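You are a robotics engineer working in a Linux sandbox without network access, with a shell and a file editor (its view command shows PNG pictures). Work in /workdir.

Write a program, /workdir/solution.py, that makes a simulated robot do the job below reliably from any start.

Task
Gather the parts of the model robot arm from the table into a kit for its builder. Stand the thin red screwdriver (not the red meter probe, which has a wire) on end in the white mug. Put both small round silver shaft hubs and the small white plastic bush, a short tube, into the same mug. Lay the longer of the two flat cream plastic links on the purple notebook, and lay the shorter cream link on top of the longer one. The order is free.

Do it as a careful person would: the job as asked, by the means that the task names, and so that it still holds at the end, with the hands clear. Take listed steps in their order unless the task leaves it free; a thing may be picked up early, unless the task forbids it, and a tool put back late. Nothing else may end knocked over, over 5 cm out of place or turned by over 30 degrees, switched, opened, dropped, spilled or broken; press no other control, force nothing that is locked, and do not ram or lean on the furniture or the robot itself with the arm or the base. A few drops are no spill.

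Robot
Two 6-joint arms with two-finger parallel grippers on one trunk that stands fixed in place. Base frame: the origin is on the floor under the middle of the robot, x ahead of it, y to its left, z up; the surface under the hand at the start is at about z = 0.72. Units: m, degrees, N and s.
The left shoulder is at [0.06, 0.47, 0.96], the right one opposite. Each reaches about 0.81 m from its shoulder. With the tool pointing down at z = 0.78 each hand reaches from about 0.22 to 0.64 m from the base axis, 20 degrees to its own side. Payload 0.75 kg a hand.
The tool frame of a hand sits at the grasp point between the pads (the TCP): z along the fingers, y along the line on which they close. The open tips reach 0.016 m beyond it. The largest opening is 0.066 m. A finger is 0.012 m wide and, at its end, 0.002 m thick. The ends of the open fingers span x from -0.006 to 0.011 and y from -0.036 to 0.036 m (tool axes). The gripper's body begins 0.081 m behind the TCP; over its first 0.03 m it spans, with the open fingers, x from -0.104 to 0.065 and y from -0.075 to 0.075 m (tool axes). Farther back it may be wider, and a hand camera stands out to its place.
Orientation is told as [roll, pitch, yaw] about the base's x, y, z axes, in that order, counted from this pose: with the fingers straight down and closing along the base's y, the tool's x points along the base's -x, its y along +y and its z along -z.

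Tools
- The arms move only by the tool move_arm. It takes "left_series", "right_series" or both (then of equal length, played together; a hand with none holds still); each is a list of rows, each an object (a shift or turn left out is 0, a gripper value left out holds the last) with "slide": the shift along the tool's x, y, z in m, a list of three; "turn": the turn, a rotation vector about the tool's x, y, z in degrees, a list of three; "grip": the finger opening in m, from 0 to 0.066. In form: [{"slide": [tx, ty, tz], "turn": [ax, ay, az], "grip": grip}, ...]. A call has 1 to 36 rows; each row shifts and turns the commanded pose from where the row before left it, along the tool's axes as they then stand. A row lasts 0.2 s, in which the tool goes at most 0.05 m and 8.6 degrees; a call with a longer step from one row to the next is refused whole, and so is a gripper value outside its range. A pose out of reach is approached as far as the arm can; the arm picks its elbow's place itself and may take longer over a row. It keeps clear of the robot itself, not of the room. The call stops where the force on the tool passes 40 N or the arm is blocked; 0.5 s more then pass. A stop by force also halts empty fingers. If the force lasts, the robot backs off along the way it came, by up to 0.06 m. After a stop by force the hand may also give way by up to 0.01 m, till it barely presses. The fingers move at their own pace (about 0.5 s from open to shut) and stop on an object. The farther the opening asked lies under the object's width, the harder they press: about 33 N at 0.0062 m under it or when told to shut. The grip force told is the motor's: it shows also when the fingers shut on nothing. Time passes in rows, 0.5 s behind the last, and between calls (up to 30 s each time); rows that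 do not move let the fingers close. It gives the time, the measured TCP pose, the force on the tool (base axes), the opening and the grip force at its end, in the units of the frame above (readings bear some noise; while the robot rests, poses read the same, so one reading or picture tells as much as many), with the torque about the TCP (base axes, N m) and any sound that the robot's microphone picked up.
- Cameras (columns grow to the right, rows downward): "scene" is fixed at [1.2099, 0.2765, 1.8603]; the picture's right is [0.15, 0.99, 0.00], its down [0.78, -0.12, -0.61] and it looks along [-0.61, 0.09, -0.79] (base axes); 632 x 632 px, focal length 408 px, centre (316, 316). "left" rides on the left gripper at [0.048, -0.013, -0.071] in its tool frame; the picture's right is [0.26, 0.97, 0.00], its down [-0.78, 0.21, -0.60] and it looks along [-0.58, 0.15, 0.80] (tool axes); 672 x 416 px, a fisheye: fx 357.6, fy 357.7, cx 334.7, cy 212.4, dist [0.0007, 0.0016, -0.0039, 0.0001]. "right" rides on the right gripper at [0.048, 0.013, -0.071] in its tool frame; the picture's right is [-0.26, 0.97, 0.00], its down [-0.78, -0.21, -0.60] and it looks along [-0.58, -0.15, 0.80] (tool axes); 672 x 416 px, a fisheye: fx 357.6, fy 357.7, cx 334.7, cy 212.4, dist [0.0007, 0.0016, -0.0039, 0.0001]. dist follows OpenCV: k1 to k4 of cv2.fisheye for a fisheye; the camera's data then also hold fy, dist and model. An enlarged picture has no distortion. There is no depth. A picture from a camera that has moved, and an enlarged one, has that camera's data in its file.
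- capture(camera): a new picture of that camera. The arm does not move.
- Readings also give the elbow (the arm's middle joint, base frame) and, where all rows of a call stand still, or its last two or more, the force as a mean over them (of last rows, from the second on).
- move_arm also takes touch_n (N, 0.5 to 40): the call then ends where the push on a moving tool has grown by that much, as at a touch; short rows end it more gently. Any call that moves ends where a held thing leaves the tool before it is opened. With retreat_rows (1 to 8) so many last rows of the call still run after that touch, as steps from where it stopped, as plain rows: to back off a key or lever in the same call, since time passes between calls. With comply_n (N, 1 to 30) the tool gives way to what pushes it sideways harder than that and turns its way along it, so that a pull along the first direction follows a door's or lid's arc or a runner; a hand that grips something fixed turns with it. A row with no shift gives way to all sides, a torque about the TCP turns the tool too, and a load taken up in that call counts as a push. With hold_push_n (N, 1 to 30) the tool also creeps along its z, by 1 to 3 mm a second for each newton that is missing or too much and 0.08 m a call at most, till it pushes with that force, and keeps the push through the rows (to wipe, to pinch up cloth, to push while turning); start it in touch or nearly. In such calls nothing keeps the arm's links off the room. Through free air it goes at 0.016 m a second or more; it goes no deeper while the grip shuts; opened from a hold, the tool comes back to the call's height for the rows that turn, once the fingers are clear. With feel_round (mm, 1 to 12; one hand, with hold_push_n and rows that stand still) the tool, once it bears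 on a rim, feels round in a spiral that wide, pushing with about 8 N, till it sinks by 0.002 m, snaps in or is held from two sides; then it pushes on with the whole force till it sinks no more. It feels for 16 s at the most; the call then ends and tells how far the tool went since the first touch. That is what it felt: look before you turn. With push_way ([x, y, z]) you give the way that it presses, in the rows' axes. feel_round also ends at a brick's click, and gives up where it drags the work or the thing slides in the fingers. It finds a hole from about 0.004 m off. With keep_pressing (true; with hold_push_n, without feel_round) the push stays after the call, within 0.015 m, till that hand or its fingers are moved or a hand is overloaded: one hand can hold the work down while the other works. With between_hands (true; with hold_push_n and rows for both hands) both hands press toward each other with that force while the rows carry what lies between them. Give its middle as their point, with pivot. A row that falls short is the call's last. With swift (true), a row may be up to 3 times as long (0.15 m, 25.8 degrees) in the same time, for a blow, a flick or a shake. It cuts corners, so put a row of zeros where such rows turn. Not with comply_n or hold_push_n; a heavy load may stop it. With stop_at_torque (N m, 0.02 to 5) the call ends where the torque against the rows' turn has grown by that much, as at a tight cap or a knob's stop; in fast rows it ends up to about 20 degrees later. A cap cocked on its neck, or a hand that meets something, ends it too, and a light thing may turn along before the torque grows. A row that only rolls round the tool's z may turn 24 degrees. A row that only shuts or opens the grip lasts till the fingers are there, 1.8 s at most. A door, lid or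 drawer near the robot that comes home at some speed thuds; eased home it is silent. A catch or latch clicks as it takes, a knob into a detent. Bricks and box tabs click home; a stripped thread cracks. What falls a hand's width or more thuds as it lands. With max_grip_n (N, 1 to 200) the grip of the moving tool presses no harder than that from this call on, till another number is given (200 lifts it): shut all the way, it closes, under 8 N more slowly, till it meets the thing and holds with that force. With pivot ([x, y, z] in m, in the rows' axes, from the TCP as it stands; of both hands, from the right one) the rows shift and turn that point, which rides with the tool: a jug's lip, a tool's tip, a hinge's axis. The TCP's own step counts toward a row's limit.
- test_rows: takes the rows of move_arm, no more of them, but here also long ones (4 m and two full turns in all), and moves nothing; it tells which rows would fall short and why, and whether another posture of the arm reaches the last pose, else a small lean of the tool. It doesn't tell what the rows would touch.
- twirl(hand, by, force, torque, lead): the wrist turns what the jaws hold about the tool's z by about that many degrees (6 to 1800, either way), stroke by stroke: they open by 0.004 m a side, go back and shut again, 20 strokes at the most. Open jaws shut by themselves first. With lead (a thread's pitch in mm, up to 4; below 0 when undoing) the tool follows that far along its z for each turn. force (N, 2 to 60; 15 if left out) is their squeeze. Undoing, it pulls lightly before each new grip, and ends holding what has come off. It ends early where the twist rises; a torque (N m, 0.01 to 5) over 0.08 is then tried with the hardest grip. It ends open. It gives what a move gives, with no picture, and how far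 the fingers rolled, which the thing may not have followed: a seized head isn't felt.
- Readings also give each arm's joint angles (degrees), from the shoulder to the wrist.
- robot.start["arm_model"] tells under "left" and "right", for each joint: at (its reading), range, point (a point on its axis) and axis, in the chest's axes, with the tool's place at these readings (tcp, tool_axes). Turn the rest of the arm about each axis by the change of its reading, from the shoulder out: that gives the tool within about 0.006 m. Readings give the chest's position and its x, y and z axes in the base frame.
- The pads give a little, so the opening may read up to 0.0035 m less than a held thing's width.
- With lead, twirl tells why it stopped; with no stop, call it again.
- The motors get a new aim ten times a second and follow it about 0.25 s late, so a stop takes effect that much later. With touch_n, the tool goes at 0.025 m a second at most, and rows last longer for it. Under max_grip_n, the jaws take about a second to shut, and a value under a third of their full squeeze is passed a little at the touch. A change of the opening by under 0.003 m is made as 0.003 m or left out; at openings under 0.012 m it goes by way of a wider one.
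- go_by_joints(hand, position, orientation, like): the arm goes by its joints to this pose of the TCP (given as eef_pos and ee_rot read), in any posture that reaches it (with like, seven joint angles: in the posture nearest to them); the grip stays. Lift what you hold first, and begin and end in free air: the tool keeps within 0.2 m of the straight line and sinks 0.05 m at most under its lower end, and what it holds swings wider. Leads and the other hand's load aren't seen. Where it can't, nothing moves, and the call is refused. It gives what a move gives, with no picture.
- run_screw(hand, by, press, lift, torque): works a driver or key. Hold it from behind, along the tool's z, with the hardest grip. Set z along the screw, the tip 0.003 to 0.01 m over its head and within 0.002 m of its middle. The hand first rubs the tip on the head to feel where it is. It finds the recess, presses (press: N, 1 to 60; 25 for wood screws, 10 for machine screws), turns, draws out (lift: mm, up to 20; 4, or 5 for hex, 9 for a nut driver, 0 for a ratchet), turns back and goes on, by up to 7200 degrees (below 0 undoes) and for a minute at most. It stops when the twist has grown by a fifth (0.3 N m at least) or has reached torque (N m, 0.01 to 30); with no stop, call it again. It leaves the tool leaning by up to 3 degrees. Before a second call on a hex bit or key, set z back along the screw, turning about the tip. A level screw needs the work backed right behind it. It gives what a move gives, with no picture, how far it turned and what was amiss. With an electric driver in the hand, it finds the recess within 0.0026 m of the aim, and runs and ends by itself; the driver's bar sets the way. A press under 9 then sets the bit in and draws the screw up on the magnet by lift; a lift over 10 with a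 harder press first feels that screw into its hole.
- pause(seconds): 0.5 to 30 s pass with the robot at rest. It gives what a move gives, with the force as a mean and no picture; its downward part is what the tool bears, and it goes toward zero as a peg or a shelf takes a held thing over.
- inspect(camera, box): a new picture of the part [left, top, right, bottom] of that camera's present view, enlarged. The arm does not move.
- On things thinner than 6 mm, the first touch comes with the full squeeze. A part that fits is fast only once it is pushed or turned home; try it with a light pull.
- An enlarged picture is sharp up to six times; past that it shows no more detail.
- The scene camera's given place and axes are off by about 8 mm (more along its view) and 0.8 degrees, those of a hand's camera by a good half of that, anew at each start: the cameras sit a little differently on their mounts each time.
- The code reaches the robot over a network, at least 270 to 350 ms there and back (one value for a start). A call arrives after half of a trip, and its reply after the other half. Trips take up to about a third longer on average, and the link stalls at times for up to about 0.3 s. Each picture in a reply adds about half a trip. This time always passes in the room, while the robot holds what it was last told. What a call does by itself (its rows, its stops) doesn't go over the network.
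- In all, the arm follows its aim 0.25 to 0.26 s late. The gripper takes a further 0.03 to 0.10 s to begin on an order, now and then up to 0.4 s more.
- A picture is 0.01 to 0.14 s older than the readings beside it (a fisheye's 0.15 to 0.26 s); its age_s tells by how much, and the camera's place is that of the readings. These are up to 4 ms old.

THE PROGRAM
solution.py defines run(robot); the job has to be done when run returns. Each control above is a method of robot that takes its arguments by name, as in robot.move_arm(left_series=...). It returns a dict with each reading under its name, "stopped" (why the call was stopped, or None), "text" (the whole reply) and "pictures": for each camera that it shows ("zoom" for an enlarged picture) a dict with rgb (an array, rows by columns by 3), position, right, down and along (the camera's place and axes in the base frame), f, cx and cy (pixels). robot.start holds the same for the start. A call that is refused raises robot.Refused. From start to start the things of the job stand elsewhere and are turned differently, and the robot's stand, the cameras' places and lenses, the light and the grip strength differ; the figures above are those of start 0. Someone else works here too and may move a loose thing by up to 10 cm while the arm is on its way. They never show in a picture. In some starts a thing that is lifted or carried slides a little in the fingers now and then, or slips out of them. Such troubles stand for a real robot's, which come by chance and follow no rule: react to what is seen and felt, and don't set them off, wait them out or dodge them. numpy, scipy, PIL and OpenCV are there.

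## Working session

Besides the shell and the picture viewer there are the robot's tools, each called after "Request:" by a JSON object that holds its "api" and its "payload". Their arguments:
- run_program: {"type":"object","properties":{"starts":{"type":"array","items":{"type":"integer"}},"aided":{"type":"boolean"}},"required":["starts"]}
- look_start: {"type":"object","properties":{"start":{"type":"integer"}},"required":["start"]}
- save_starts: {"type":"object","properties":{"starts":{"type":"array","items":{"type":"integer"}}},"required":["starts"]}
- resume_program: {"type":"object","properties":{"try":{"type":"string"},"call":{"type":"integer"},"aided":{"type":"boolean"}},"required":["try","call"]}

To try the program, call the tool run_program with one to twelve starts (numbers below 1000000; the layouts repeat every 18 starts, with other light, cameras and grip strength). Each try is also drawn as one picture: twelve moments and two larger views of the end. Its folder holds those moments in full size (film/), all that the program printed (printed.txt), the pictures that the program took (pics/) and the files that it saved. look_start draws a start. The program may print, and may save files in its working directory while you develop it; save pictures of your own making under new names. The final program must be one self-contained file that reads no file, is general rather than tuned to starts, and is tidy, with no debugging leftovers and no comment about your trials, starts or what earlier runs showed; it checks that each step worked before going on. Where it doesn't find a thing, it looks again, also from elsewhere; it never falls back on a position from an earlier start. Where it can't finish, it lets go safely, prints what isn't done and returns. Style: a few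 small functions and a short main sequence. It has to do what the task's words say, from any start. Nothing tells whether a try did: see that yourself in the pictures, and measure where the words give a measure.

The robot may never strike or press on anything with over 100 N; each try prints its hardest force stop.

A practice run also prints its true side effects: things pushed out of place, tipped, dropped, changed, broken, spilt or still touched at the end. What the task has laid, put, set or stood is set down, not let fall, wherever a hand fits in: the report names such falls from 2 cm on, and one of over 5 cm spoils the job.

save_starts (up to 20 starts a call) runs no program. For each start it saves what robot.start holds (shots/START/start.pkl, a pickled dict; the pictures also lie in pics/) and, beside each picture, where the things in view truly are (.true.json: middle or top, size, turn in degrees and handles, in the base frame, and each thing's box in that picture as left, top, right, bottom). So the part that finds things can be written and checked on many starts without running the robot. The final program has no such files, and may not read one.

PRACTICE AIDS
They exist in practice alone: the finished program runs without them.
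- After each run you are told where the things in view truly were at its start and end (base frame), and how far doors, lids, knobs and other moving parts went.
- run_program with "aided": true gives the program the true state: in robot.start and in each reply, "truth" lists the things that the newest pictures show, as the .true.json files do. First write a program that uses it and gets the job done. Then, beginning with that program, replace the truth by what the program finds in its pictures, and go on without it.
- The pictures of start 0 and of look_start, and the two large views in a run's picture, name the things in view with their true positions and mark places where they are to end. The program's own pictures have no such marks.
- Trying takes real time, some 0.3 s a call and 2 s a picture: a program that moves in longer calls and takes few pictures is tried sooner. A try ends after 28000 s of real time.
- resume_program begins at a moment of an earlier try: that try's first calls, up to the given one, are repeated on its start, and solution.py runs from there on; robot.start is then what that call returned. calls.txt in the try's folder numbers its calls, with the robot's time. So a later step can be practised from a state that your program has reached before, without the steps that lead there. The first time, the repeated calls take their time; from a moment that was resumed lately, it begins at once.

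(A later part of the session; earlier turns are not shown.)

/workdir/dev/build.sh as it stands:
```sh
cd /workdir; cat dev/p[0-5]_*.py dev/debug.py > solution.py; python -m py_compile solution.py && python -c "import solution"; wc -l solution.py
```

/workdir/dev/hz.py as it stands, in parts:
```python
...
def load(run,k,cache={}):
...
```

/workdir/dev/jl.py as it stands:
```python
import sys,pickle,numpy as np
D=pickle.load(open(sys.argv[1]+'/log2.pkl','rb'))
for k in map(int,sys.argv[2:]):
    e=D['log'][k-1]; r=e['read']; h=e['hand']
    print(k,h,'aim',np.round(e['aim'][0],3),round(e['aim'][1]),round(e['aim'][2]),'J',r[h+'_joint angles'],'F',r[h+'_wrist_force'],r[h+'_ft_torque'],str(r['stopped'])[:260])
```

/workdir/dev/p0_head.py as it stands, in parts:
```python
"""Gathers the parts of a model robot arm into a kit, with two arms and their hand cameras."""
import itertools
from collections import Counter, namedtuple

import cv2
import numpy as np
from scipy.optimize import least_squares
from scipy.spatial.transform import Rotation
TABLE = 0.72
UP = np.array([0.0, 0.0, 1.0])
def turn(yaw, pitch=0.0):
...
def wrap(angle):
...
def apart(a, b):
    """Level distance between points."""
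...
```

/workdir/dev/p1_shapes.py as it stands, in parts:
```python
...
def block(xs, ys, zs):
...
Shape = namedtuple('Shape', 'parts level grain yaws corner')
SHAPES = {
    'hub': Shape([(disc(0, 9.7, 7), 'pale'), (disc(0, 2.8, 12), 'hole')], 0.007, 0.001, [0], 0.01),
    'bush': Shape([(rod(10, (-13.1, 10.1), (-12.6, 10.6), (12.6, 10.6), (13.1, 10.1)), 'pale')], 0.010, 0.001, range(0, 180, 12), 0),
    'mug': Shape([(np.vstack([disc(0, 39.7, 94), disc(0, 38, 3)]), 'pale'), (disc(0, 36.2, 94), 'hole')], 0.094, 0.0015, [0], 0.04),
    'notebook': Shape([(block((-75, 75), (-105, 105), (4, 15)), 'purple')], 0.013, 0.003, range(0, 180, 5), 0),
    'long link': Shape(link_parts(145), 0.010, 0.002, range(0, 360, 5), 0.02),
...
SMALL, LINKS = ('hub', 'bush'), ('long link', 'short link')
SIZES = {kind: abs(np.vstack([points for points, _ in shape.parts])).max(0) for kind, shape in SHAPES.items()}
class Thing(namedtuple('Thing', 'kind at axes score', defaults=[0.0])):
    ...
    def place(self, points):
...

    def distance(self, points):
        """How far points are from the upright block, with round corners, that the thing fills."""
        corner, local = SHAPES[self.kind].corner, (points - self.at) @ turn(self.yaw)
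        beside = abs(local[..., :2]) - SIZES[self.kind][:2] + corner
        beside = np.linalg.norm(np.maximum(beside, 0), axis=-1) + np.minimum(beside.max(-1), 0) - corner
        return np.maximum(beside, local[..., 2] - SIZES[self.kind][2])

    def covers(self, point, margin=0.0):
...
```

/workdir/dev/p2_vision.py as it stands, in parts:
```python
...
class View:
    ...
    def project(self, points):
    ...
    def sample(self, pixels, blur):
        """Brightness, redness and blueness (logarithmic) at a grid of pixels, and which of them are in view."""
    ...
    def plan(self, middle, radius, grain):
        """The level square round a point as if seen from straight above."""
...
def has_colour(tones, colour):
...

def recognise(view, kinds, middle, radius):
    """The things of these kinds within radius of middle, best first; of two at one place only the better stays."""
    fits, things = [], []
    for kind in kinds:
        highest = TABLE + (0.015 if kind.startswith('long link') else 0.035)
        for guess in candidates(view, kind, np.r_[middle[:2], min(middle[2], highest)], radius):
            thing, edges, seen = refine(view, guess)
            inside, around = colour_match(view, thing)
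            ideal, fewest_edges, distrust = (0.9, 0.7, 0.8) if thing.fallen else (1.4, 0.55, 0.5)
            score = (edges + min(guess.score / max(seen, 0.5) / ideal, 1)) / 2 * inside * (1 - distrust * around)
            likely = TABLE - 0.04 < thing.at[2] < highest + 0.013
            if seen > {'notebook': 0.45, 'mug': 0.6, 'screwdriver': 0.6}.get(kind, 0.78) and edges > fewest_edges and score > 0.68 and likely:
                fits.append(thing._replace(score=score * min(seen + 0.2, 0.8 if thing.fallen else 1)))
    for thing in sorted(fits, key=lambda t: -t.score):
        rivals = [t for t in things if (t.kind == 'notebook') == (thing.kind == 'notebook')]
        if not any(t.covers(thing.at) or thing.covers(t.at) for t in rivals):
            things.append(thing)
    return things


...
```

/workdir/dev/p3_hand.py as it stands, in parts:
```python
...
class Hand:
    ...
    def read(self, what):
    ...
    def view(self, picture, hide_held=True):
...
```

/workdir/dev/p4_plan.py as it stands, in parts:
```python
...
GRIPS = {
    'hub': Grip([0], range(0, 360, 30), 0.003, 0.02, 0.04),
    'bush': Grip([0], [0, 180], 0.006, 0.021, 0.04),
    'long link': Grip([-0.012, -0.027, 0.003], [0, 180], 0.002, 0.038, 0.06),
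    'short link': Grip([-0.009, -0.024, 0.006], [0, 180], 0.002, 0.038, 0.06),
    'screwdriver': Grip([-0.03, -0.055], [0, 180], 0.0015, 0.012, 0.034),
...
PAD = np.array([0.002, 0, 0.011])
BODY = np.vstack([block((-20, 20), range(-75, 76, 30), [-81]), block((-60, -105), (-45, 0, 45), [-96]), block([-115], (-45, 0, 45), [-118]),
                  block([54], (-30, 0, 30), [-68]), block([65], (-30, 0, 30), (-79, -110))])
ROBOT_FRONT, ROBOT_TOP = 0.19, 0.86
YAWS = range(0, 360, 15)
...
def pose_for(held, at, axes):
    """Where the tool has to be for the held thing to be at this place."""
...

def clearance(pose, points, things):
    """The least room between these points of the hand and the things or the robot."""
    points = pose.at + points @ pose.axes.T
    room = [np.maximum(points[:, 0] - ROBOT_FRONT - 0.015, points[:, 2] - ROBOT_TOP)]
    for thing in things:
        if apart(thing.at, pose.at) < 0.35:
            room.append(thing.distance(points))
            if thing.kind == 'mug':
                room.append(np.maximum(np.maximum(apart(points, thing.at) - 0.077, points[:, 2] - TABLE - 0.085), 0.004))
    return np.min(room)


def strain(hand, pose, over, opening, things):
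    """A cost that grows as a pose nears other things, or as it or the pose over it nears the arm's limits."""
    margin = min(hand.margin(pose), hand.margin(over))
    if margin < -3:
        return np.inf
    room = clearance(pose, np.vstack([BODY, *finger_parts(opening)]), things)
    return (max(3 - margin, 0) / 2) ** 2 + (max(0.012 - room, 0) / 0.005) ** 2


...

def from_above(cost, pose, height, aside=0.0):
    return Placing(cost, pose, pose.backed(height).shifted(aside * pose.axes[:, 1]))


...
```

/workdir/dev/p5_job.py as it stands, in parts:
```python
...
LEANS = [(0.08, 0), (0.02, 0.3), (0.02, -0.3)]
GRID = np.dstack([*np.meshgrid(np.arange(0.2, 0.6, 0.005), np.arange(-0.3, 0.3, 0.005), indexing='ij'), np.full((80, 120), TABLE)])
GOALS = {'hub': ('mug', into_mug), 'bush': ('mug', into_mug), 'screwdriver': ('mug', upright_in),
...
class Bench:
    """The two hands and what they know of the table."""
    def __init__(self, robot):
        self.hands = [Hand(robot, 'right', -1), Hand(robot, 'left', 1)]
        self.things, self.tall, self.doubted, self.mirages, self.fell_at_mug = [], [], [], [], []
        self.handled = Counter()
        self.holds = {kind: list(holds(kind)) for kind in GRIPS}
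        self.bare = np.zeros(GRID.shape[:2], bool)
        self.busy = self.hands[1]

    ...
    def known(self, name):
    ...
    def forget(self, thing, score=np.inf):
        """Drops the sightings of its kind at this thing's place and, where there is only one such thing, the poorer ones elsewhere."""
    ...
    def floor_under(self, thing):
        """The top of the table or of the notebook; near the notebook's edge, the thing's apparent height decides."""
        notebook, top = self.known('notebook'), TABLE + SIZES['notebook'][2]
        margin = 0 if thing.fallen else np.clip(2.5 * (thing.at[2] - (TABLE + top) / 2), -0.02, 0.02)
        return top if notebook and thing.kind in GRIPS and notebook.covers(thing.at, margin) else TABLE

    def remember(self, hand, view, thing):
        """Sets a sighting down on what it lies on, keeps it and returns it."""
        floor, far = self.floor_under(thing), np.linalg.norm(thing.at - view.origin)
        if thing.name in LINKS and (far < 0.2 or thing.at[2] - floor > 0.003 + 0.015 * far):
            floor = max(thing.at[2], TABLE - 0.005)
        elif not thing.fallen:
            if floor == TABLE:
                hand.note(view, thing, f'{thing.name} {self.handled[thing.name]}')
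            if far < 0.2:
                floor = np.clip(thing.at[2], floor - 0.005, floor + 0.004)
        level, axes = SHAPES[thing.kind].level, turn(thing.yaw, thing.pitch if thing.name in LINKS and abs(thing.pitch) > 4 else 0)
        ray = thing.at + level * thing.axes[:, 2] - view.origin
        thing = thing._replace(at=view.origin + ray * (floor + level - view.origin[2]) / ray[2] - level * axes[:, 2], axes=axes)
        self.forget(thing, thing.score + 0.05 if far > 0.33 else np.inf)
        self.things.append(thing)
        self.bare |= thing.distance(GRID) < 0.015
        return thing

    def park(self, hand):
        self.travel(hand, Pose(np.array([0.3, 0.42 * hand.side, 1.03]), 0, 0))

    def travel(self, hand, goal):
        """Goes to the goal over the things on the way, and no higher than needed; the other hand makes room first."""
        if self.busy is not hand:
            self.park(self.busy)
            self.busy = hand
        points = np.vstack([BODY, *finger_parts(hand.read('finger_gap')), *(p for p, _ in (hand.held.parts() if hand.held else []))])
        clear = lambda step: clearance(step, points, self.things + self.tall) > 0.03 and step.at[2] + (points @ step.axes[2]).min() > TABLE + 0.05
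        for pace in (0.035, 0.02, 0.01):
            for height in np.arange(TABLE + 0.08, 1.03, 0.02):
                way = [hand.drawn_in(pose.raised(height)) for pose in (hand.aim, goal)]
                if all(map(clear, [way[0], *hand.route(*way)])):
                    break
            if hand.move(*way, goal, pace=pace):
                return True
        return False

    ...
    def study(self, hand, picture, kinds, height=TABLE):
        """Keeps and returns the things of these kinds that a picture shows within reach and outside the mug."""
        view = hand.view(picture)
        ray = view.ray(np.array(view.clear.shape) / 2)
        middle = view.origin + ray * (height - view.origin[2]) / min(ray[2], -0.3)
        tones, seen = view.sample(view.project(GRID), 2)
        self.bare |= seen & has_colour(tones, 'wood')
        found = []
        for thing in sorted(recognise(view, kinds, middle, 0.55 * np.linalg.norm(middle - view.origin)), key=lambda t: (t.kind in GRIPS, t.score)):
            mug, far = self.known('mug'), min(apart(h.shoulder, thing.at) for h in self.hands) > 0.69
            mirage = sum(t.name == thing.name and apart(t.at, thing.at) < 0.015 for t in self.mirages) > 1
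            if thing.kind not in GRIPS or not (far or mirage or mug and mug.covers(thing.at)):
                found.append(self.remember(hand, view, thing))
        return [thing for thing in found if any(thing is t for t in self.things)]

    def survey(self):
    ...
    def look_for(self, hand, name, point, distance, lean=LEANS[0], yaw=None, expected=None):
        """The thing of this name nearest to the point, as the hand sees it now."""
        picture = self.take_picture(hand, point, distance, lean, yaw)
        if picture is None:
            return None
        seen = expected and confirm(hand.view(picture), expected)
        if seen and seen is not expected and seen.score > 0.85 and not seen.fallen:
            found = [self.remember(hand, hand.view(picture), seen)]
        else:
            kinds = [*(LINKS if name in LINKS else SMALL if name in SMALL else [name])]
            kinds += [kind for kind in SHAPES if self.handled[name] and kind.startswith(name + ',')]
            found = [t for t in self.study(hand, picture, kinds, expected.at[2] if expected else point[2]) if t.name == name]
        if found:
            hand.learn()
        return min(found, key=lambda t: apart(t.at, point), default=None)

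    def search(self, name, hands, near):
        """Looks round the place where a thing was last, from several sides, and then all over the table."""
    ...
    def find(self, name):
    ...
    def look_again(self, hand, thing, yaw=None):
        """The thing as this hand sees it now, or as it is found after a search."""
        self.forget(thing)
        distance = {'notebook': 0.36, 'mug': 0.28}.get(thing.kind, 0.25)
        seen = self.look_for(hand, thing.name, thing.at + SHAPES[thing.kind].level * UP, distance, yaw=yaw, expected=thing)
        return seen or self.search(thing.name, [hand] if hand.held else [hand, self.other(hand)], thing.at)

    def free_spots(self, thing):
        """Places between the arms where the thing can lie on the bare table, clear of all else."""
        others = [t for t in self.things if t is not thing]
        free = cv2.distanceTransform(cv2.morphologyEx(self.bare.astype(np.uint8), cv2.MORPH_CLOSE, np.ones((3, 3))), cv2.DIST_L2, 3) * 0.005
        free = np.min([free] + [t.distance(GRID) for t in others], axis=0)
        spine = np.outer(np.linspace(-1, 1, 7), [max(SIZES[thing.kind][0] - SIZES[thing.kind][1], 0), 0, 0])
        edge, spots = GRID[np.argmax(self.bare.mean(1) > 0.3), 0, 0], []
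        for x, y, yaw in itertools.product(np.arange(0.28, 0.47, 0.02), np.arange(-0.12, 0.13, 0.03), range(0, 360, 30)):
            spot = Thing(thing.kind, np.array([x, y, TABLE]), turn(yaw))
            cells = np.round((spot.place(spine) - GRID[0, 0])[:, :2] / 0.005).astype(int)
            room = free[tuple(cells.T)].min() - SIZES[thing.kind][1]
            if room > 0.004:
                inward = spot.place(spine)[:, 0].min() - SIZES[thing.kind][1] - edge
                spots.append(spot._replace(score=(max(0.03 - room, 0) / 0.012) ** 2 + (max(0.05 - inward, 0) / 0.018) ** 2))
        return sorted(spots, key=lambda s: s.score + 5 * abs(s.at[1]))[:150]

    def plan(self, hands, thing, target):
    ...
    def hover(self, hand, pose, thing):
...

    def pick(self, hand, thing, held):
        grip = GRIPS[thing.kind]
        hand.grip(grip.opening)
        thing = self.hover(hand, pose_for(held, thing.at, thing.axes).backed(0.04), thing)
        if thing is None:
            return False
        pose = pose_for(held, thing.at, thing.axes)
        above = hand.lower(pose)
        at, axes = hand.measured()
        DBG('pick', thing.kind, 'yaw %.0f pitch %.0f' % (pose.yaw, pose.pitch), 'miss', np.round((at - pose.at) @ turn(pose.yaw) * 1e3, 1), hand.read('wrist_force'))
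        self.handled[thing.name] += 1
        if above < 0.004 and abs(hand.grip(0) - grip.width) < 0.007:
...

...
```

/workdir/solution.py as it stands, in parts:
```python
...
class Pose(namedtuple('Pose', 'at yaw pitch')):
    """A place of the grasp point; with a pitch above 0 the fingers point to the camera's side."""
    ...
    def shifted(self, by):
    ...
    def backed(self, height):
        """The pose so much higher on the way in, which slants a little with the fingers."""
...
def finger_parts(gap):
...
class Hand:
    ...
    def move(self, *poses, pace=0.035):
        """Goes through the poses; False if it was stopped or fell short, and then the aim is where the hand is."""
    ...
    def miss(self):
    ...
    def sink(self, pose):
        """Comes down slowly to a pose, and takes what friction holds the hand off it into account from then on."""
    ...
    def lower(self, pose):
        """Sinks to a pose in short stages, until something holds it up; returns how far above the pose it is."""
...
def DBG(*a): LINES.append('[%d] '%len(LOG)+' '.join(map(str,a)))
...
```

```bash
cd /workdir; grep -l "plan hub, \|plan bush, " runs/*/dbg.txt; cat > dev/mir.py <<'E'
import sys,glob,re,pickle,numpy as np
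sys.path.insert(0,'/workdir/dev')
from hz import *
def one(f):
    run=f.split('/')[-2]; out=[]; seen_k=set()
    for l in open(f):
        m=re.match(r'\[(\d+)\] plan ((hub|bush), [a-z ]+?) \[ *(\S+) +(\S+) +(\S+) *\] (-?\d+)',l)
        if not m or m[1] in seen_k: continue
        seen_k.add(m[1])
        try: h,p,e=load(run,int(m[1]))
        except Exception as x: break
        v=h.view(p); at=np.array([float(m[i]) for i in (4,5,6)])
        if np.linalg.norm(at-v.origin)<0.2: continue
        R=recognise(v,[m[2]],at,0.02)
        if not R: continue
        t=R[0]; T=[x for x in e['truth'] or [] if x['name'] in('shaft hub','nylon bush')]
        real=any(apart(x['centre'],at)<0.025 for x in T)
        g,tones,seen=v.plan(t.at+0.005*UP,0.03,0.001); r=apart(g,t.at)
        ring=seen&(r>0.016); 
        wood=(has_colour(tones,'wood')|has_colour(tones,'purple'))[ring].mean()
        g2,t2,s2=v.plan(t.at+0.01*UP,0.005,0.001)
        out.append('%s %s %-12s %s wood %.2f red %.2f rel %.2f abs %.2f score %.2f'%(run[:3]+run[9:],m[1],m[2],'REAL' if real else 'fake',wood,np.median(tones[...,1][ring]),np.median(t2[...,0])-np.median(tones[...,0][ring]),np.median(t2[...,0]),t.score))
    return out[:7]
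for f in sorted(glob.glob('/workdir/runs/*/dbg.txt')):
    if re.search('plan (hub|bush), ',open(f).read()):
        for l in one(f): print(l)
        load.__defaults__[0].clear()
E
timeout 550 python dev/mir.py
```

```text
runs/016_start61/dbg.txt
runs/016_start65/dbg.txt
runs/016_start80/dbg.txt
runs/016_start81/dbg.txt
runs/016_start83/dbg.txt
01661 44 hub, on edge fake wood 0.47 red 0.14 rel -0.37 abs 1.56 score 0.62
01661 52 hub, on edge fake wood 0.00 red 0.11 rel -0.30 abs 1.64 score 0.56
01661 54 hub, on edge fake wood 0.43 red 0.13 rel -0.37 abs 1.56 score 0.55
01661 67 hub, on edge fake wood 0.00 red 0.05 rel -0.30 abs 1.65 score 0.57
01661 73 hub, on edge fake wood 0.29 red 0.06 rel -0.31 abs 1.85 score 0.55
01661 81 hub, on edge fake wood 0.00 red 0.05 rel -0.37 abs 1.65 score 0.58
01661 88 hub, on edge fake wood 0.44 red 0.12 rel -0.34 abs 1.65 score 0.57
01665 113 hub, on edge fake wood 0.51 red 0.21 rel 0.09 abs 2.64 score 0.55
01680 60 hub, aslant  REAL wood 0.15 red 0.15 rel -0.55 abs 2.10 score 0.55
01680 88 hub, on edge fake wood 0.80 red 0.30 rel 0.15 abs 2.64 score 0.57
01680 141 hub, aslant  REAL wood 0.22 red 0.14 rel -0.55 abs 2.12 score 0.56
01681 40 hub, on edge fake wood 0.46 red 0.15 rel 0.03 abs 2.09 score 0.62
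01681 46 hub, on edge fake wood 0.46 red 0.16 rel 0.02 abs 2.10 score 0.61
01681 53 hub, on edge fake wood 0.47 red 0.15 rel 0.04 abs 2.16 score 0.62
```

```bash
cd /workdir; cat > dev/e1.py <<'E'
import sys; sys.path.insert(0,'dev'); from sub import sub
sub('dev/p0_head.py',("import itertools\nfrom collections import Counter, namedtuple\n","import itertools\nfrom collections import Counter, namedtuple\nfrom functools import lru_cache\n"),
 ("from scipy.optimize","from scipy.ndimage import zoom\nfrom scipy.optimize"))
sub('dev/p1_shapes.py',("    'notebook': Shape(","    'handle': Shape([(block((-20, 20), (-9, 9), (0, 84)), 'pale')], 0.08, 0.002, [0], 0),\n    'notebook': Shape("))
sub('dev/p2_vision.py',
("""def recognise(view""",'''def on_furniture(view, thing):
    """Whether mostly table or notebook is seen round a small thing."""
    grid, tones, seen = view.plan(thing.at + 0.005 * UP, 0.025, 0.002)
    ring = seen & (apart(grid, thing.at) > 0.016)
    return (ring & (has_colour(tones, 'wood') | has_colour(tones, 'purple'))).sum() > 0.55 * ring.sum()


def handle_signs(view, mug):
    """For every fifth degree round the mug, how much a pale bar stands out there."""
    spots = np.array([mug.at + block(range(48, 72, 2), (0, -3, 3, -12, 12), [80]) @ turn(yaw).T for yaw in range(0, 360, 5)])
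    tones, seen = view.sample(view.project(spots), 1)
    bar, flanks = np.split(tones.reshape(72, -1, 5, 3), [3], axis=2)
    contrast = np.linalg.norm(flanks - bar.mean(2, keepdims=True), axis=3).min(2)
    return (seen.reshape(72, -1, 5).all(2) * has_colour(bar, 'pale').all(2) * np.minimum(contrast / 0.15, 1)).mean(1)


def recognise(view'''),
("            likely = TABLE - 0.04 < thing.at[2] < highest + 0.013\n","            likely = TABLE - 0.04 < thing.at[2] < highest + 0.013 and (not thing.fallen or thing.name in LINKS or on_furniture(view, thing))\n"))
sub('dev/p4_plan.py',
('''def clearance(pose''','''@lru_cache
def hand_points(gap):
    """Points on the hand's body and all over its fingers."""
    fingers = [zoom(finger.reshape(4, 2, 2, 3), (1.75, 2, 1, 1), order=1).reshape(-1, 3) for finger in finger_parts(gap)]
    return np.vstack([BODY, *fingers])


def clearance(pose'''),
('''    for thing in things:
        if apart(thing.at, pose.at) < 0.35:
            room.append(thing.distance(points))
            if thing.kind == 'mug':
                room.append(np.maximum(np.maximum(apart(points, thing.at) - 0.077, points[:, 2] - TABLE - 0.085), 0.004))
    return np.min(room)
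''','''    return np.min(room + [thing.distance(points) for thing in things if apart(thing.at, pose.at) < 0.35])
'''),
("    room = [np.maximum(points[:, 0] - ROBOT_FRONT - 0.015, points[:, 2] - ROBOT_TOP)]\n","    room = [np.maximum(points[:, 0] - ROBOT_FRONT - 0.015, points[:, 2] - ROBOT_TOP)]\n"),
("clearance(pose, np.vstack([BODY, *finger_parts(opening)]), things)","clearance(pose, hand_points(opening), things)"),
('''def from_above(''','''def plan_drag(hand, thing, shift, things):
    """The pose in which the shut fingertips press a little on the thing's top and stay clear of all else as they shift."""
    top = SHAPES[thing.kind].level if thing.name in LINKS else SIZES[thing.kind][2]
    tip, options = thing.place([GRIPS[thing.kind].along[0], 0, top - 0.005]), []
    for yaw, pitch in itertools.product(YAWS, range(-30, 31, 10)):
        pose = Pose(tip - Pose(0, yaw, pitch).axes @ [PAD[0], 0, 0.016], yaw, pitch)
        options.append((sum(strain(hand, p, p.backed(0.05), 0, things) for p in (pose, pose.shifted(shift))) + (pitch / 20) ** 2, pose))
    return min(options, key=lambda option: option[0])


def from_above('''))
sub('dev/p5_job.py',
("np.arange(-0.3, 0.3, 0.005), indexing='ij'), np.full((80, 120), TABLE)])","np.arange(-0.6, 0.6, 0.005), indexing='ij'), np.full((80, 240), TABLE)])"),
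("        self.handled = Counter()\n","        self.handled, self.missed, self.handle_signs = Counter(), Counter(), 0\n"),
("        return top if notebook and thing.kind in GRIPS and notebook.covers(thing.at, margin) else TABLE",
 "        heavy_part = thing.place([-0.045 if thing.kind == 'screwdriver' else 0, 0, 0])\n        return top if notebook and thing.kind in GRIPS and notebook.covers(heavy_part, margin) else TABLE"),
("""        self.bare |= thing.distance(GRID) < 0.015
        return thing
""","""        self.bare |= thing.distance(GRID) < 0.015
        if thing.kind == 'mug':
            self.handle_signs = 0.8 * self.handle_signs + handle_signs(view, thing)
            axes = turn(5 * self.handle_signs.argmax())
            self.things = [t for t in self.things if t.kind != 'handle'] + [Thing('handle', self.known('mug').at + 0.058 * axes[:, 0], axes)]
        return thing

    def within_reach(self, thing):
        \"\"\"False for a part that is too far off or in the mug, or where the fingers have twice shut on nothing.\"\"\"
        mug, far = self.known('mug'), min(apart(hand.shoulder, thing.at) for hand in self.hands) > 0.69
        mirage = sum(t.name == thing.name and apart(t.at, thing.at) < 0.015 for t in self.mirages) > 1
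        return thing.kind not in GRIPS or not (far or mirage or mug and mug.covers(thing.at))
"""),
("points = np.vstack([BODY, *finger_parts(hand.read('finger_gap')), *(p","points = np.vstack([hand_points(hand.read('finger_gap')), *(p"),
("""            mug, far = self.known('mug'), min(apart(h.shoulder, thing.at) for h in self.hands) > 0.69
            mirage = sum(t.name == thing.name and apart(t.at, thing.at) < 0.015 for t in self.mirages) > 1
            if thing.kind not in GRIPS or not (far or mirage or mug and mug.covers(thing.at)):
""","""            if self.within_reach(thing):
"""),
("that a picture shows within reach and outside the mug","that a picture shows within reach"),
("seen.score > 0.85 and not seen.fallen:","seen.score > 0.85 and not seen.fallen and self.within_reach(seen):"),
('''    def free_spots(self, thing):
        """Places between the arms where the thing can lie on the bare table, clear of all else."""
        others = [t for t in self.things if t is not thing]
        free = cv2.distanceTransform(cv2.morphologyEx(self.bare.astype(np.uint8), cv2.MORPH_CLOSE, np.ones((3, 3))), cv2.DIST_L2, 3) * 0.005
        free = np.min([free] + [t.distance(GRID) for t in others], axis=0)
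        spine = np.outer(np.linspace(-1, 1, 7), [max(SIZES[thing.kind][0] - SIZES[thing.kind][1], 0), 0, 0])
        edge, spots = GRID[np.argmax(self.bare.mean(1) > 0.3), 0, 0], []
        for x, y, yaw in itertools.product(np.arange(0.28, 0.47, 0.02), np.arange(-0.12, 0.13, 0.03), range(0, 360, 30)):
            spot = Thing(thing.kind, np.array([x, y, TABLE]), turn(yaw))
            cells = np.round((spot.place(spine) - GRID[0, 0])[:, :2] / 0.005).astype(int)
            room = free[tuple(cells.T)].min() - SIZES[thing.kind][1]
            if room > 0.004:
                inward = spot.place(spine)[:, 0].min() - SIZES[thing.kind][1] - edge
                spots.append(spot._replace(score=(max(0.03 - room, 0) / 0.012) ** 2 + (max(0.05 - inward, 0) / 0.018) ** 2))
        return sorted(spots, key=lambda s: s.score + 5 * abs(s.at[1]))[:150]
''','''    def room_among(self, things):
        """A function that tells how far each stretch of a thing is from these things and from all that isn't bare table."""
        free = cv2.distanceTransform(cv2.morphologyEx(self.bare.astype(np.uint8), cv2.MORPH_CLOSE, np.ones((3, 3))), cv2.DIST_L2, 3) * 0.005
        free = np.min([free] + [t.distance(GRID) for t in things], axis=0)

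        def room(thing):
            cells = np.round((thing.spine() - GRID[0, 0])[:, :2] / 0.005).astype(int)
            return free[tuple(np.clip(cells, 0, np.array(free.shape) - 1).T)] - SIZES[thing.kind][1]
        return room

    def free_spots(self, thing):
        """Places between the arms where the thing can lie on the bare table, clear of all else."""
        room_for = self.room_among([t for t in self.things if t is not thing])
        edge, spots = GRID[np.argmax(self.bare[:, 60:180].mean(1) > 0.3), 0, 0], []
        for x, y, yaw in itertools.product(np.arange(0.28, 0.47, 0.02), np.arange(-0.12, 0.13, 0.03), range(0, 360, 30)):
            spot = Thing(thing.kind, np.array([x, y, TABLE]), turn(yaw))
            room, inward = room_for(spot).min(), spot.spine()[:, 0].min() - SIZES[thing.kind][1] - edge
            if room > 0.004:
                spots.append(spot._replace(score=(max(0.03 - room, 0) / 0.012) ** 2 + (max(0.05 - inward, 0) / 0.018) ** 2))
        return sorted(spots, key=lambda s: s.score + 5 * abs(s.at[1]))[:150]
'''),
('''    def pick(self, hand, thing, held):
        grip = GRIPS[thing.kind]
        hand.grip(grip.opening)
''','''    def drag(self, hand, thing):
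        """Draws a thing that can't be gripped where it lies a little way into the open; False if that can't be done either."""
        others = [t for t in self.things if t is not thing and (t.kind != 'notebook' or self.floor_under(thing) == TABLE)]
        room_for = self.room_among(others)
        openness = lambda shift: sum(np.minimum(room_for(thing._replace(at=thing.at + k * shift)), 0.03).sum() for k in (0.3, 0.6, 1))
        shift = max((0.04 * turn(yaw)[:, 0] for yaw in YAWS), key=openness)
        cost, pose = plan_drag(hand, thing, shift, [t for t in others if t.kind in ('mug', 'handle')])
        DBG('DRAG', thing.kind, np.round(shift, 3), 'cost %.1f yaw %d pitch %d' % (cost, pose.yaw, pose.pitch))
        if cost > 20:
            return False
        hand.grip(0)
        if self.travel(hand, pose.backed(0.06)) and hand.sink(pose.backed(0.04)) and hand.lower(pose) < 0.012:
            DBG('  pressed', np.round(hand.miss() * 1e3, 1), hand.read('wrist_force'))
            hand.move(pose.shifted(shift), pace=0.005)
            DBG('  dragged', np.round(hand.miss() * 1e3, 1), hand.read('wrist_force'))
            self.forget(thing)
            self.things.append(thing._replace(at=thing.at + 0.7 * shift))
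        hand.move(hand.aim.backed(0.05), pace=0.02)
        self.handled[thing.name] += 1
        return True

    def pick(self, hand, thing, held):
        grip, pose = GRIPS[thing.kind], pose_for(held, thing.at, thing.axes)
        cramped = clearance(pose, hand_points(grip.opening), [t for t in self.things if t.kind in ('mug', 'handle')]) < 0.001
        if cramped or self.missed[thing.name] > 1:
            self.missed[thing.name] = 0
            if self.drag(hand, thing) or cramped:
                return False
        hand.grip(grip.opening)
        self.missed[thing.name] += 1
'''),
("        thing = self.hover(hand, pose_for(held, thing.at, thing.axes).backed(0.04), thing)\n","        thing = self.hover(hand, pose.backed(0.04), thing)\n"),
("""            self.forget(thing)
        else:
            DBG('MISSED'""","""            self.missed[thing.name] = 0
            self.forget(thing)
        else:
            DBG('MISSED'"""))
sub('dev/p1_shapes.py',("    def distance(self, points):",'''    def spine(self):
        return self.place(np.outer(np.linspace(-1, 1, 7), [max(SIZES[self.kind][0] - SIZES[self.kind][1], 0), 0, 0]))

    def distance(self, points):'''))
E
python dev/e1.py && sh dev/build.sh; python -c "
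from solution import *
p=hand_points(0.04); print(p.shape); print(np.round(p[-56:]*1e3)[::3].tolist())"
cat > dev/tail_drag.py <<'E'

def _run(robot):
    bench = Bench(robot); bench.survey()
    for name in ('hub', 'bush', 'long link', 'short link', 'screwdriver'):
        thing = bench.find(name); hand = bench.hands[int(thing.at[1] > 0)]
        thing = bench.look_again(hand, thing)
        bench.drag(hand, thing); meant = bench.known(name) if name != 'hub' else bench.things[-1]
        seen = bench.look_again(hand, meant)
        print(name, 'meant', np.round((meant.at - thing.at) / 0.7 * 1e3), 'went', np.round((seen.at - thing.at) * 1e3), round(wrap(seen.yaw - thing.yaw)))
E
cat dev/tail_drag.py >> solution.py; head -30 runs/016_start61/calls.txt | cut -c1-100 | tail -5
```

```text
1178 solution.py
(142, 3)
[[-3.0, -20.0, 16.0], [1.0, -22.0, 16.0], [8.0, -20.0, 16.0], [-7.0, -27.0, 5.0], [5.0, -20.0, 5.0], [11.0, -27.0, 5.0], [-2.0, -20.0, -6.0], [6.0, -32.0, -6.0], [-14.0, -20.0, -20.0], [-4.0, -38.0, -20.0], [18.0, -20.0, -20.0], [-19.0, -45.0, -33.0], [9.0, -20.0, -33.0], [23.0, -45.0, -33.0], [-6.0, -20.0, -42.0], [10.0, -46.0, -42.0], [-26.0, -20.0, -50.0], [-8.0, -48.0, -50.0], [29.0, -20.0, -50.0]]
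26 78.6 s inspect
27 114.6 s move_arm
28 118.3 s move_arm
29 118.6 s inspect
30 124.8 s move_arm
```

Request:
{"api": "run_program", "payload": {"starts": [55,61], "aided": true}}

```text
start 55: the program ran to its end; ended at 229 s after 89 calls; force stops 0; side effects: none; picture: runs/017_start55/film.png
truly, at the start (base frame, m): insulated screwdriver middle [0.384, 0.364, 0.726], turned 43.0 degrees; mug middle [0.43, -0.388, 0.767], turned 175.0 degrees; motor stand middle [0.797, 0.854, 0.799], turned -98.0 degrees; shaft hub middle [0.311, -0.153, 0.726], turned -138.0 degrees; shaft hub middle [0.404, -0.24, 0.726], turned -127.0 degrees; nylon bush middle [0.32, -0.308, 0.73], turned -130.0 degrees; long link middle [0.328, 0.056, 0.728], turned -53.0 degrees; notebook middle [0.516, -0.077, 0.729], turned 89.0 degrees; short link middle [0.497, 0.22, 0.728], turned -145.0 degrees; circuit board middle [0.57, 0.11, 0.726], turned -85.0 degrees; spray button middle [0.74, -0.23, 0.844], slid to -0.0 (shut 0.0, open 0.006); wiring sheet middle [0.6, -0.38, 0.72], its own corners [[0.534, -0.27, 0.72], [0.519, -0.48, 0.721], [0.666, -0.49, 0.721], [0.681, -0.28, 0.72]], 100% lying open; cross screwdriver middle [0.68, 0.07, 0.735], turned -86.0 degrees; iron cord middle [0.681, -0.109, 0.726]; alcohol sprayer middle [0.74, -0.23, 0.776], turned -90.0 degrees
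truly, at the end (base frame, m): insulated screwdriver middle [0.422, 0.358, 0.726], turned 43.0 degrees; mug middle [0.43, -0.388, 0.767], turned 175.0 degrees; motor stand middle [0.797, 0.854, 0.799], turned -98.0 degrees; shaft hub middle [0.311, -0.153, 0.726], turned -138.0 degrees; shaft hub middle [0.441, -0.236, 0.726], turned -127.0 degrees; nylon bush middle [0.359, -0.306, 0.73], turned -130.0 degrees; long link middle [0.354, 0.084, 0.728], turned -53.0 degrees; notebook middle [0.516, -0.077, 0.729], turned 89.0 degrees; short link middle [0.536, 0.227, 0.728], turned -145.0 degrees; red meter lead middle [0.64, 0.485, 0.726]; circuit board middle [0.57, 0.11, 0.726], turned -85.0 degrees; test probe middle [0.554, 0.64, 0.726], turned -90.0 degrees; space bar middle [0.776, 0.431, 0.739], slid to -0.0 (shut 0.0, open 0.002); cross screwdriver middle [0.68, 0.07, 0.735], turned -86.0 degrees; enter key middle [0.793, 0.285, 0.739], slid to -0.0 (shut 0.0, open 0.002); laptop middle [0.799, 0.399, 0.729], turned -97.0 degrees
truly, parts that move: spray button slides from 0 (shut) to 6 (open) mm: -0 at the start, -0 to -0 on the way, -0 at the end; space bar slides from 0 (shut) to 2 (open) mm: -0 at the start, -0 to -0 on the way, -0 at the end; enter key slides from 0 (shut) to 2 (open) mm: -0 at the start, -0 to -0 on the way, -0 at the end
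hub meant [40.  0.  0.] went [38.  4.  0.] -1
bush meant [40.  0.  0.] went [39.  2.  0.] 0
long link meant [28. 28.  0.] went [26. 28.  0.] 0
short link meant [39. 10.  0.] went [39.  9.  0.] 0
screwdriver meant [40.  0.  0.] went [39. -6.  0.] 0

start 61: the program ran to its end; ended at 232 s after 88 calls; force stops 0; side effects: none; picture: runs/017_start61/film.png
truly, at the start (base frame, m): insulated screwdriver middle [0.375, 0.438, 0.726], turned -6.0 degrees; mug middle [0.399, -0.211, 0.767], turned -177.0 degrees; motor stand middle [0.847, 0.954, 0.799], turned -98.0 degrees; shaft hub middle [0.399, 0.038, 0.726], turned -134.0 degrees; shaft hub middle [0.413, -0.055, 0.726], turned 177.0 degrees; nylon bush middle [0.406, -0.103, 0.73], turned 81.0 degrees; long link middle [0.399, 0.254, 0.728], turned 124.0 degrees; notebook middle [0.557, -0.035, 0.729], turned 108.0 degrees; short link middle [0.508, 0.112, 0.728], turned 4.0 degrees; circuit board middle [0.62, 0.21, 0.726], turned -85.0 degrees; cross screwdriver middle [0.73, 0.17, 0.735], turned -86.0 degrees
truly, at the end (base frame, m): insulated screwdriver middle [0.406, 0.438, 0.726], turned -6.0 degrees; mug middle [0.399, -0.211, 0.767], turned -177.0 degrees; motor stand middle [0.847, 0.954, 0.799], turned -98.0 degrees; shaft hub middle [0.399, 0.038, 0.726], turned -134.0 degrees; shaft hub middle [0.392, -0.033, 0.726], turned 176.0 degrees; nylon bush middle [0.393, -0.097, 0.73], turned 80.0 degrees; long link middle [0.438, 0.252, 0.728], turned 124.0 degrees; notebook middle [0.557, -0.035, 0.729], turned 108.0 degrees; short link middle [0.509, 0.115, 0.728], turned 5.0 degrees; circuit board middle [0.62, 0.21, 0.726], turned -85.0 degrees; red meter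 lead middle [0.69, 0.585, 0.726]; test probe middle [0.604, 0.74, 0.726], turned -90.0 degrees; cross screwdriver middle [0.73, 0.17, 0.735], turned -86.0 degrees
truly, parts that move: spray button slides from 0 (shut) to 6 (open) mm: -0 at the start, -0 to -0 on the way, -0 at the end; enter key slides from 0 (shut) to 2 (open) mm: -0 at the start, -0 to -0 on the way, -0 at the end; space bar slides from 0 (shut) to 2 (open) mm: -0 at the start, -0 to -0 on the way, -0 at the end
hub meant [-28.  28.   0.] went [-18.  25.   0.] 0
bush meant [-39.  10.   0.] went [-14.   6.   0.] 0
long link meant [40.  0.  0.] went [39. -2.  0.] 0
short link meant [0. 0. 0.] went [2. 2. 0.] 0
screwdriver meant [40.  0.  0.] went [32. -1.  0.] 0
```

```bash
cd /workdir; grep -h "DRAG\|pressed\|dragged" runs/017_start61/dbg.txt runs/017_start55/dbg.txt | cut -c1-120; for s in 55 61 79 83; do grep -n "FORCED" runs/016_start$s/dbg.txt | tr '\n' ' '; echo; done
```

```text
[13] DRAG hub [-0.028  0.028 -0.   ] cost 0.0 yaw 0 pitch 0
[13]   pressed [ 0.4 -1.   4.1  1.  -4.5 -3.3] [-3.2, -5.0, 11.4]
[13]   dragged [ 5.5 -4.8  4.1  0.2 -9.4 -8.2] [-13.3, -22.2, 10.8]
[15] DRAG bush [-0.039  0.01  -0.   ] cost 0.0 yaw 0 pitch 0
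[15]   pressed [ 1.4  0.8  4.4  0.3 -2.7 -1.1] [-14.0, -14.1, 8.7]
[15]   dragged [ 3.7 -1.  -5.7 -2.4  1.8 -8.8] [9.8, 9.6, -1.1]
[17] DRAG long link [ 0.04  0.   -0.  ] cost 0.0 yaw 0 pitch 0
[17]   pressed [-0.7  0.4  5.   0.9  1.7  2.9] [-10.3, 6.3, 16.5]
[17]   dragged [-0.5 -3.3  5.1 -3.9 -8.9  0.7] [-14.7, 5.2, 15.3]
[19] DRAG short link [ 0.04  0.   -0.  ] cost 0.3 yaw 165 pitch 10
[21] DRAG screwdriver [ 0.04  0.   -0.  ] cost 0.0 yaw 0 pitch 0
[21]   pressed [  4.8  -0.1   4.6   0.  -21.7   3.7] [-2.3, 1.3, 14.8]
[21]   dragged [-3.9 -1.3  3.2  4.9  7.8  3.5] [-19.3, 0.5, 21.0]
[13] DRAG hub [ 0.04  0.   -0.  ] cost 0.0 yaw 0 pitch 0
[13]   pressed [-0.5 -0.1  5.2 -0.6 -0.  -4.9] [-9.1, -6.0, 19.0]
[13]   dragged [-2.7  3.2  5.   2.9 -2.4 -0.7] [-17.6, -7.8, 16.5]
[15] DRAG bush [ 0.04  0.   -0.  ] cost 0.0 yaw 0 pitch 0
[15]   pressed [-0.8 -0.4  5.   2.6  1.4  7.1] [-8.5, -5.1, 26.1]
[15]   dragged [-2.9  1.6  5.   5.7 -1.1  9.3] [-16.1, -4.5, 20.2]
[17] DRAG long link [ 0.028  0.028 -0.   ] cost 0.0 yaw 0 pitch 0
[17]   pressed [-0.3 -1.5  5.7 -7.4 -4.4 -2.3] [-7.9, 11.5, 14.3]
[17]   dragged [ -1.8 -11.    5.2 -20.4  -9.2  -2.8] [3.9, -13.8, 10.9]
[19] DRAG short link [ 0.039  0.01  -0.   ] cost 0.0 yaw 0 pitch 0
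[19]   pressed [ 1.8 -1.5  4.9 -2.8 -7.9 -0.1] [-14.8, 7.2, 11.8]
[19]   dragged [  1.6  -5.1   4.7  -6.  -14.2   1.1] [-19.6, 6.6, 9.6]
[21] DRAG screwdriver [ 0.04  0.   -0.  ] cost 0.0 yaw 0 pitch 0
[21]   pressed [ 0.8  3.9  3.4  6.  -2.2  2.4] [-9.5, 5.9, 17.8]
[21]   dragged [-2.9 -2.6  3.5  5.1  2.7  1. ] [-17.4, 3.1, 15.6]
13:[15] FORCED hub 38:[25] FORCED hub 82:[45] FORCED long link 95:[50] FORCED long link 109:[54] FORCED long link 
17:[16] FORCED hub 147:[106] FORCED long link 314:[155] FORCED screwdriver 326:[159] FORCED screwdriver 385:[176] FORCED long link 
25:[20] FORCED hub 86:[44] FORCED screwdriver 99:[49] FORCED screwdriver 154:[69] FORCED screwdriver 
25:[20] FORCED hub 38:[25] FORCED hub 74:[41] FORCED hub 176:[131] FORCED bush 203:[142] FORCED long link 
```

```bash
cd /workdir; grep -A6 "DRAG short" runs/017_start61/dbg.txt | cut -c1-200; python dev/jl.py runs/017_start61 19 20 2>&1 | cut -c1-200; grep -c . runs/016_start55/calls.txt; python - <<'E'
import re
for s,ks in ((55,[16,26,55,76]),(61,[106]),(79,[49,69]),(83,[25])):
    L=open(f'runs/016_start{s}/calls.txt').read().splitlines(); ins=[i for i,l in enumerate(L) if 'inspect' in l]
    for k in ks: print(s,k,L[ins[k]])
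E
sed -n 105,175p runs/016_start55/dbg.txt | grep -v "stage\|confirm" | cut -c1-110 | head -30
```

```text
[19] DRAG short link [ 0.04  0.   -0.  ] cost 0.3 yaw 165 pitch 10
[19]   stage 0.015 [-2.2  0.8 -1.4  4.4  4.9 -4.6] [-14.8, 11.8, 7.5]
[20] confirm short link e1.00 s1.00 [0.99 0.  ] [ 1.8  1.9 -0.6]
[21] confirm screwdriver e0.96 s1.00 [1. 0.] [-1.   0.7 -0.4]
[21] DRAG screwdriver [ 0.04  0.   -0.  ] cost 0.0 yaw 0 pitch 0
[21]   stage 0.015 [ 2.4  0.1  0.3 -2.9 -6.   1.7] [0.9, 0.2, 6.7]
[21]   pressed [  4.8  -0.1   4.6   0.  -21.7   3.7] [-2.3, 1.3, 14.8]
19 left aim [0.474 0.112 0.894] -150 25 J [48.2, 39.0, 0.0, 66.9, -22.2, 72.1, -94.4] F [-13.2, 16.1, 0.8] [0.2, 0.26, 0.19] None
20 left aim [0.474 0.111 0.894] -150 25 J [48.3, 41.6, 0.0, 66.1, -22.6, 71.7, -94.0] F [-0.3, 0.7, -7.3] [-0.28, -0.13, -0.08] None
848
55 16 46 147.8 s inspect
55 26 87 216.8 s inspect
55 55 201 447.2 s inspect
55 76 297 697.1 s inspect
61 106 277 684.5 s inspect
79 49 198 455.9 s inspect
79 69 289 628.4 s inspect
83 25 85 211.1 s inspect
[54] pick long link yaw 142 pitch 20 miss [-0.4 -1.5  0.2] [-12.3, 15.2, 7.6]
[54] FORCED long link
[54] STOP left None [ 101.4    5.9   11.4   -1.8   91.1 1140.4] [51.3, 48.0, 0.0, 63.7, -3.6, 50.4, -149.5]
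[54] SLIPPED long link [0.441 0.005 0.815]
[54] plan long link [0.441 0.005 0.735] 0 [4.7, 6.7] right None
[56] plan long link [0.448 0.016 0.73 ] 145 [inf, inf] right None
[56] plan long link [0.448 0.016 0.73 ] 145 [inf, inf, inf, 9.5] left (array([0.34, 0.  ]), 90)
[57] plan long link [0.437 0.014 0.729] 144 [inf, 9.3] left (array([0.34, 0.  ]), 90)
[58] pick long link yaw 144 pitch 27 miss [-2.2  0.1  2.9] [-11.5, 12.6, 9.8]
[58] STOP left stopped in row 3 (left hand): the held thing left the tool; the comman [  0.8   5.3 -22.6  23.4
[58] SLIPPED long link [0.427 0.031 0.763]
[58] plan long link [0.427 0.031 0.72 ] 0 [2.8, 3.5] right None
[60] plan long link [0.462 0.035 0.728] 143 [inf, inf, inf, 5.4] left (array([0.34, 0.  ]), 90)
[61] plan long link [0.451 0.033 0.72 ] 143 [inf, 7.3] left (array([0.34, 0.  ]), 90)
[62] pick long link yaw -37 pitch -16 miss [ 0.4  1.4 -1. ] [-11.5, 13.6, 5.6]
[62] STOP left stopped in row 1 (left hand): the held thing left the tool; the comman [105.7  37.5 -37.4 -76.7
[62] SLIPPED long link [0.446 0.044 0.766]
[62] plan long link [0.446 0.044 0.72 ] 0 [4.0, 3.5] left None
[64] plan long link [0.446 0.039 0.72 ] 145 [inf, 4.7] left (array([0.34, 0.  ]), 90)
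[65] pick long link yaw -34 pitch -6 miss [ 1.9 -0.1  1.5] [-11.3, 11.8, 5.5]
[66] held long link e0.93 [-1.2  0.5  0.6] [ 6.1  0.2 -0.2]
[66] place long link yaw -90 pitch 0 miss [ 0.  -1.5  1.6] 0.0355
[66] plan long link [ 0.34  -0.001  0.722] 90 [0.4, 5.0] right None
[68] plan long link [ 0.346 -0.001  0.72 ] 91 [0.3] right None
[69] pick long link yaw -89 pitch 10 miss [ 0.1 -0.3 -0.6] [-10.9, -15.5, 5.9]
[69] STOP right stopped in row 6 (right hand): the held thing left the tool; the comma [-31.7  17.1  -4.9  -1.
[69] SLIPPED long link [ 0.477 -0.074  0.813]
[69] plan short link [0.49  0.218 0.72 ] -147 [inf, 3.4] left None
[70] search long link left [ 0.48 -0.07]
[71] plan long link [ 0.384 -0.035  0.72 ] 92 [7.8, 18.0, 12.2, 10.2] right None
```

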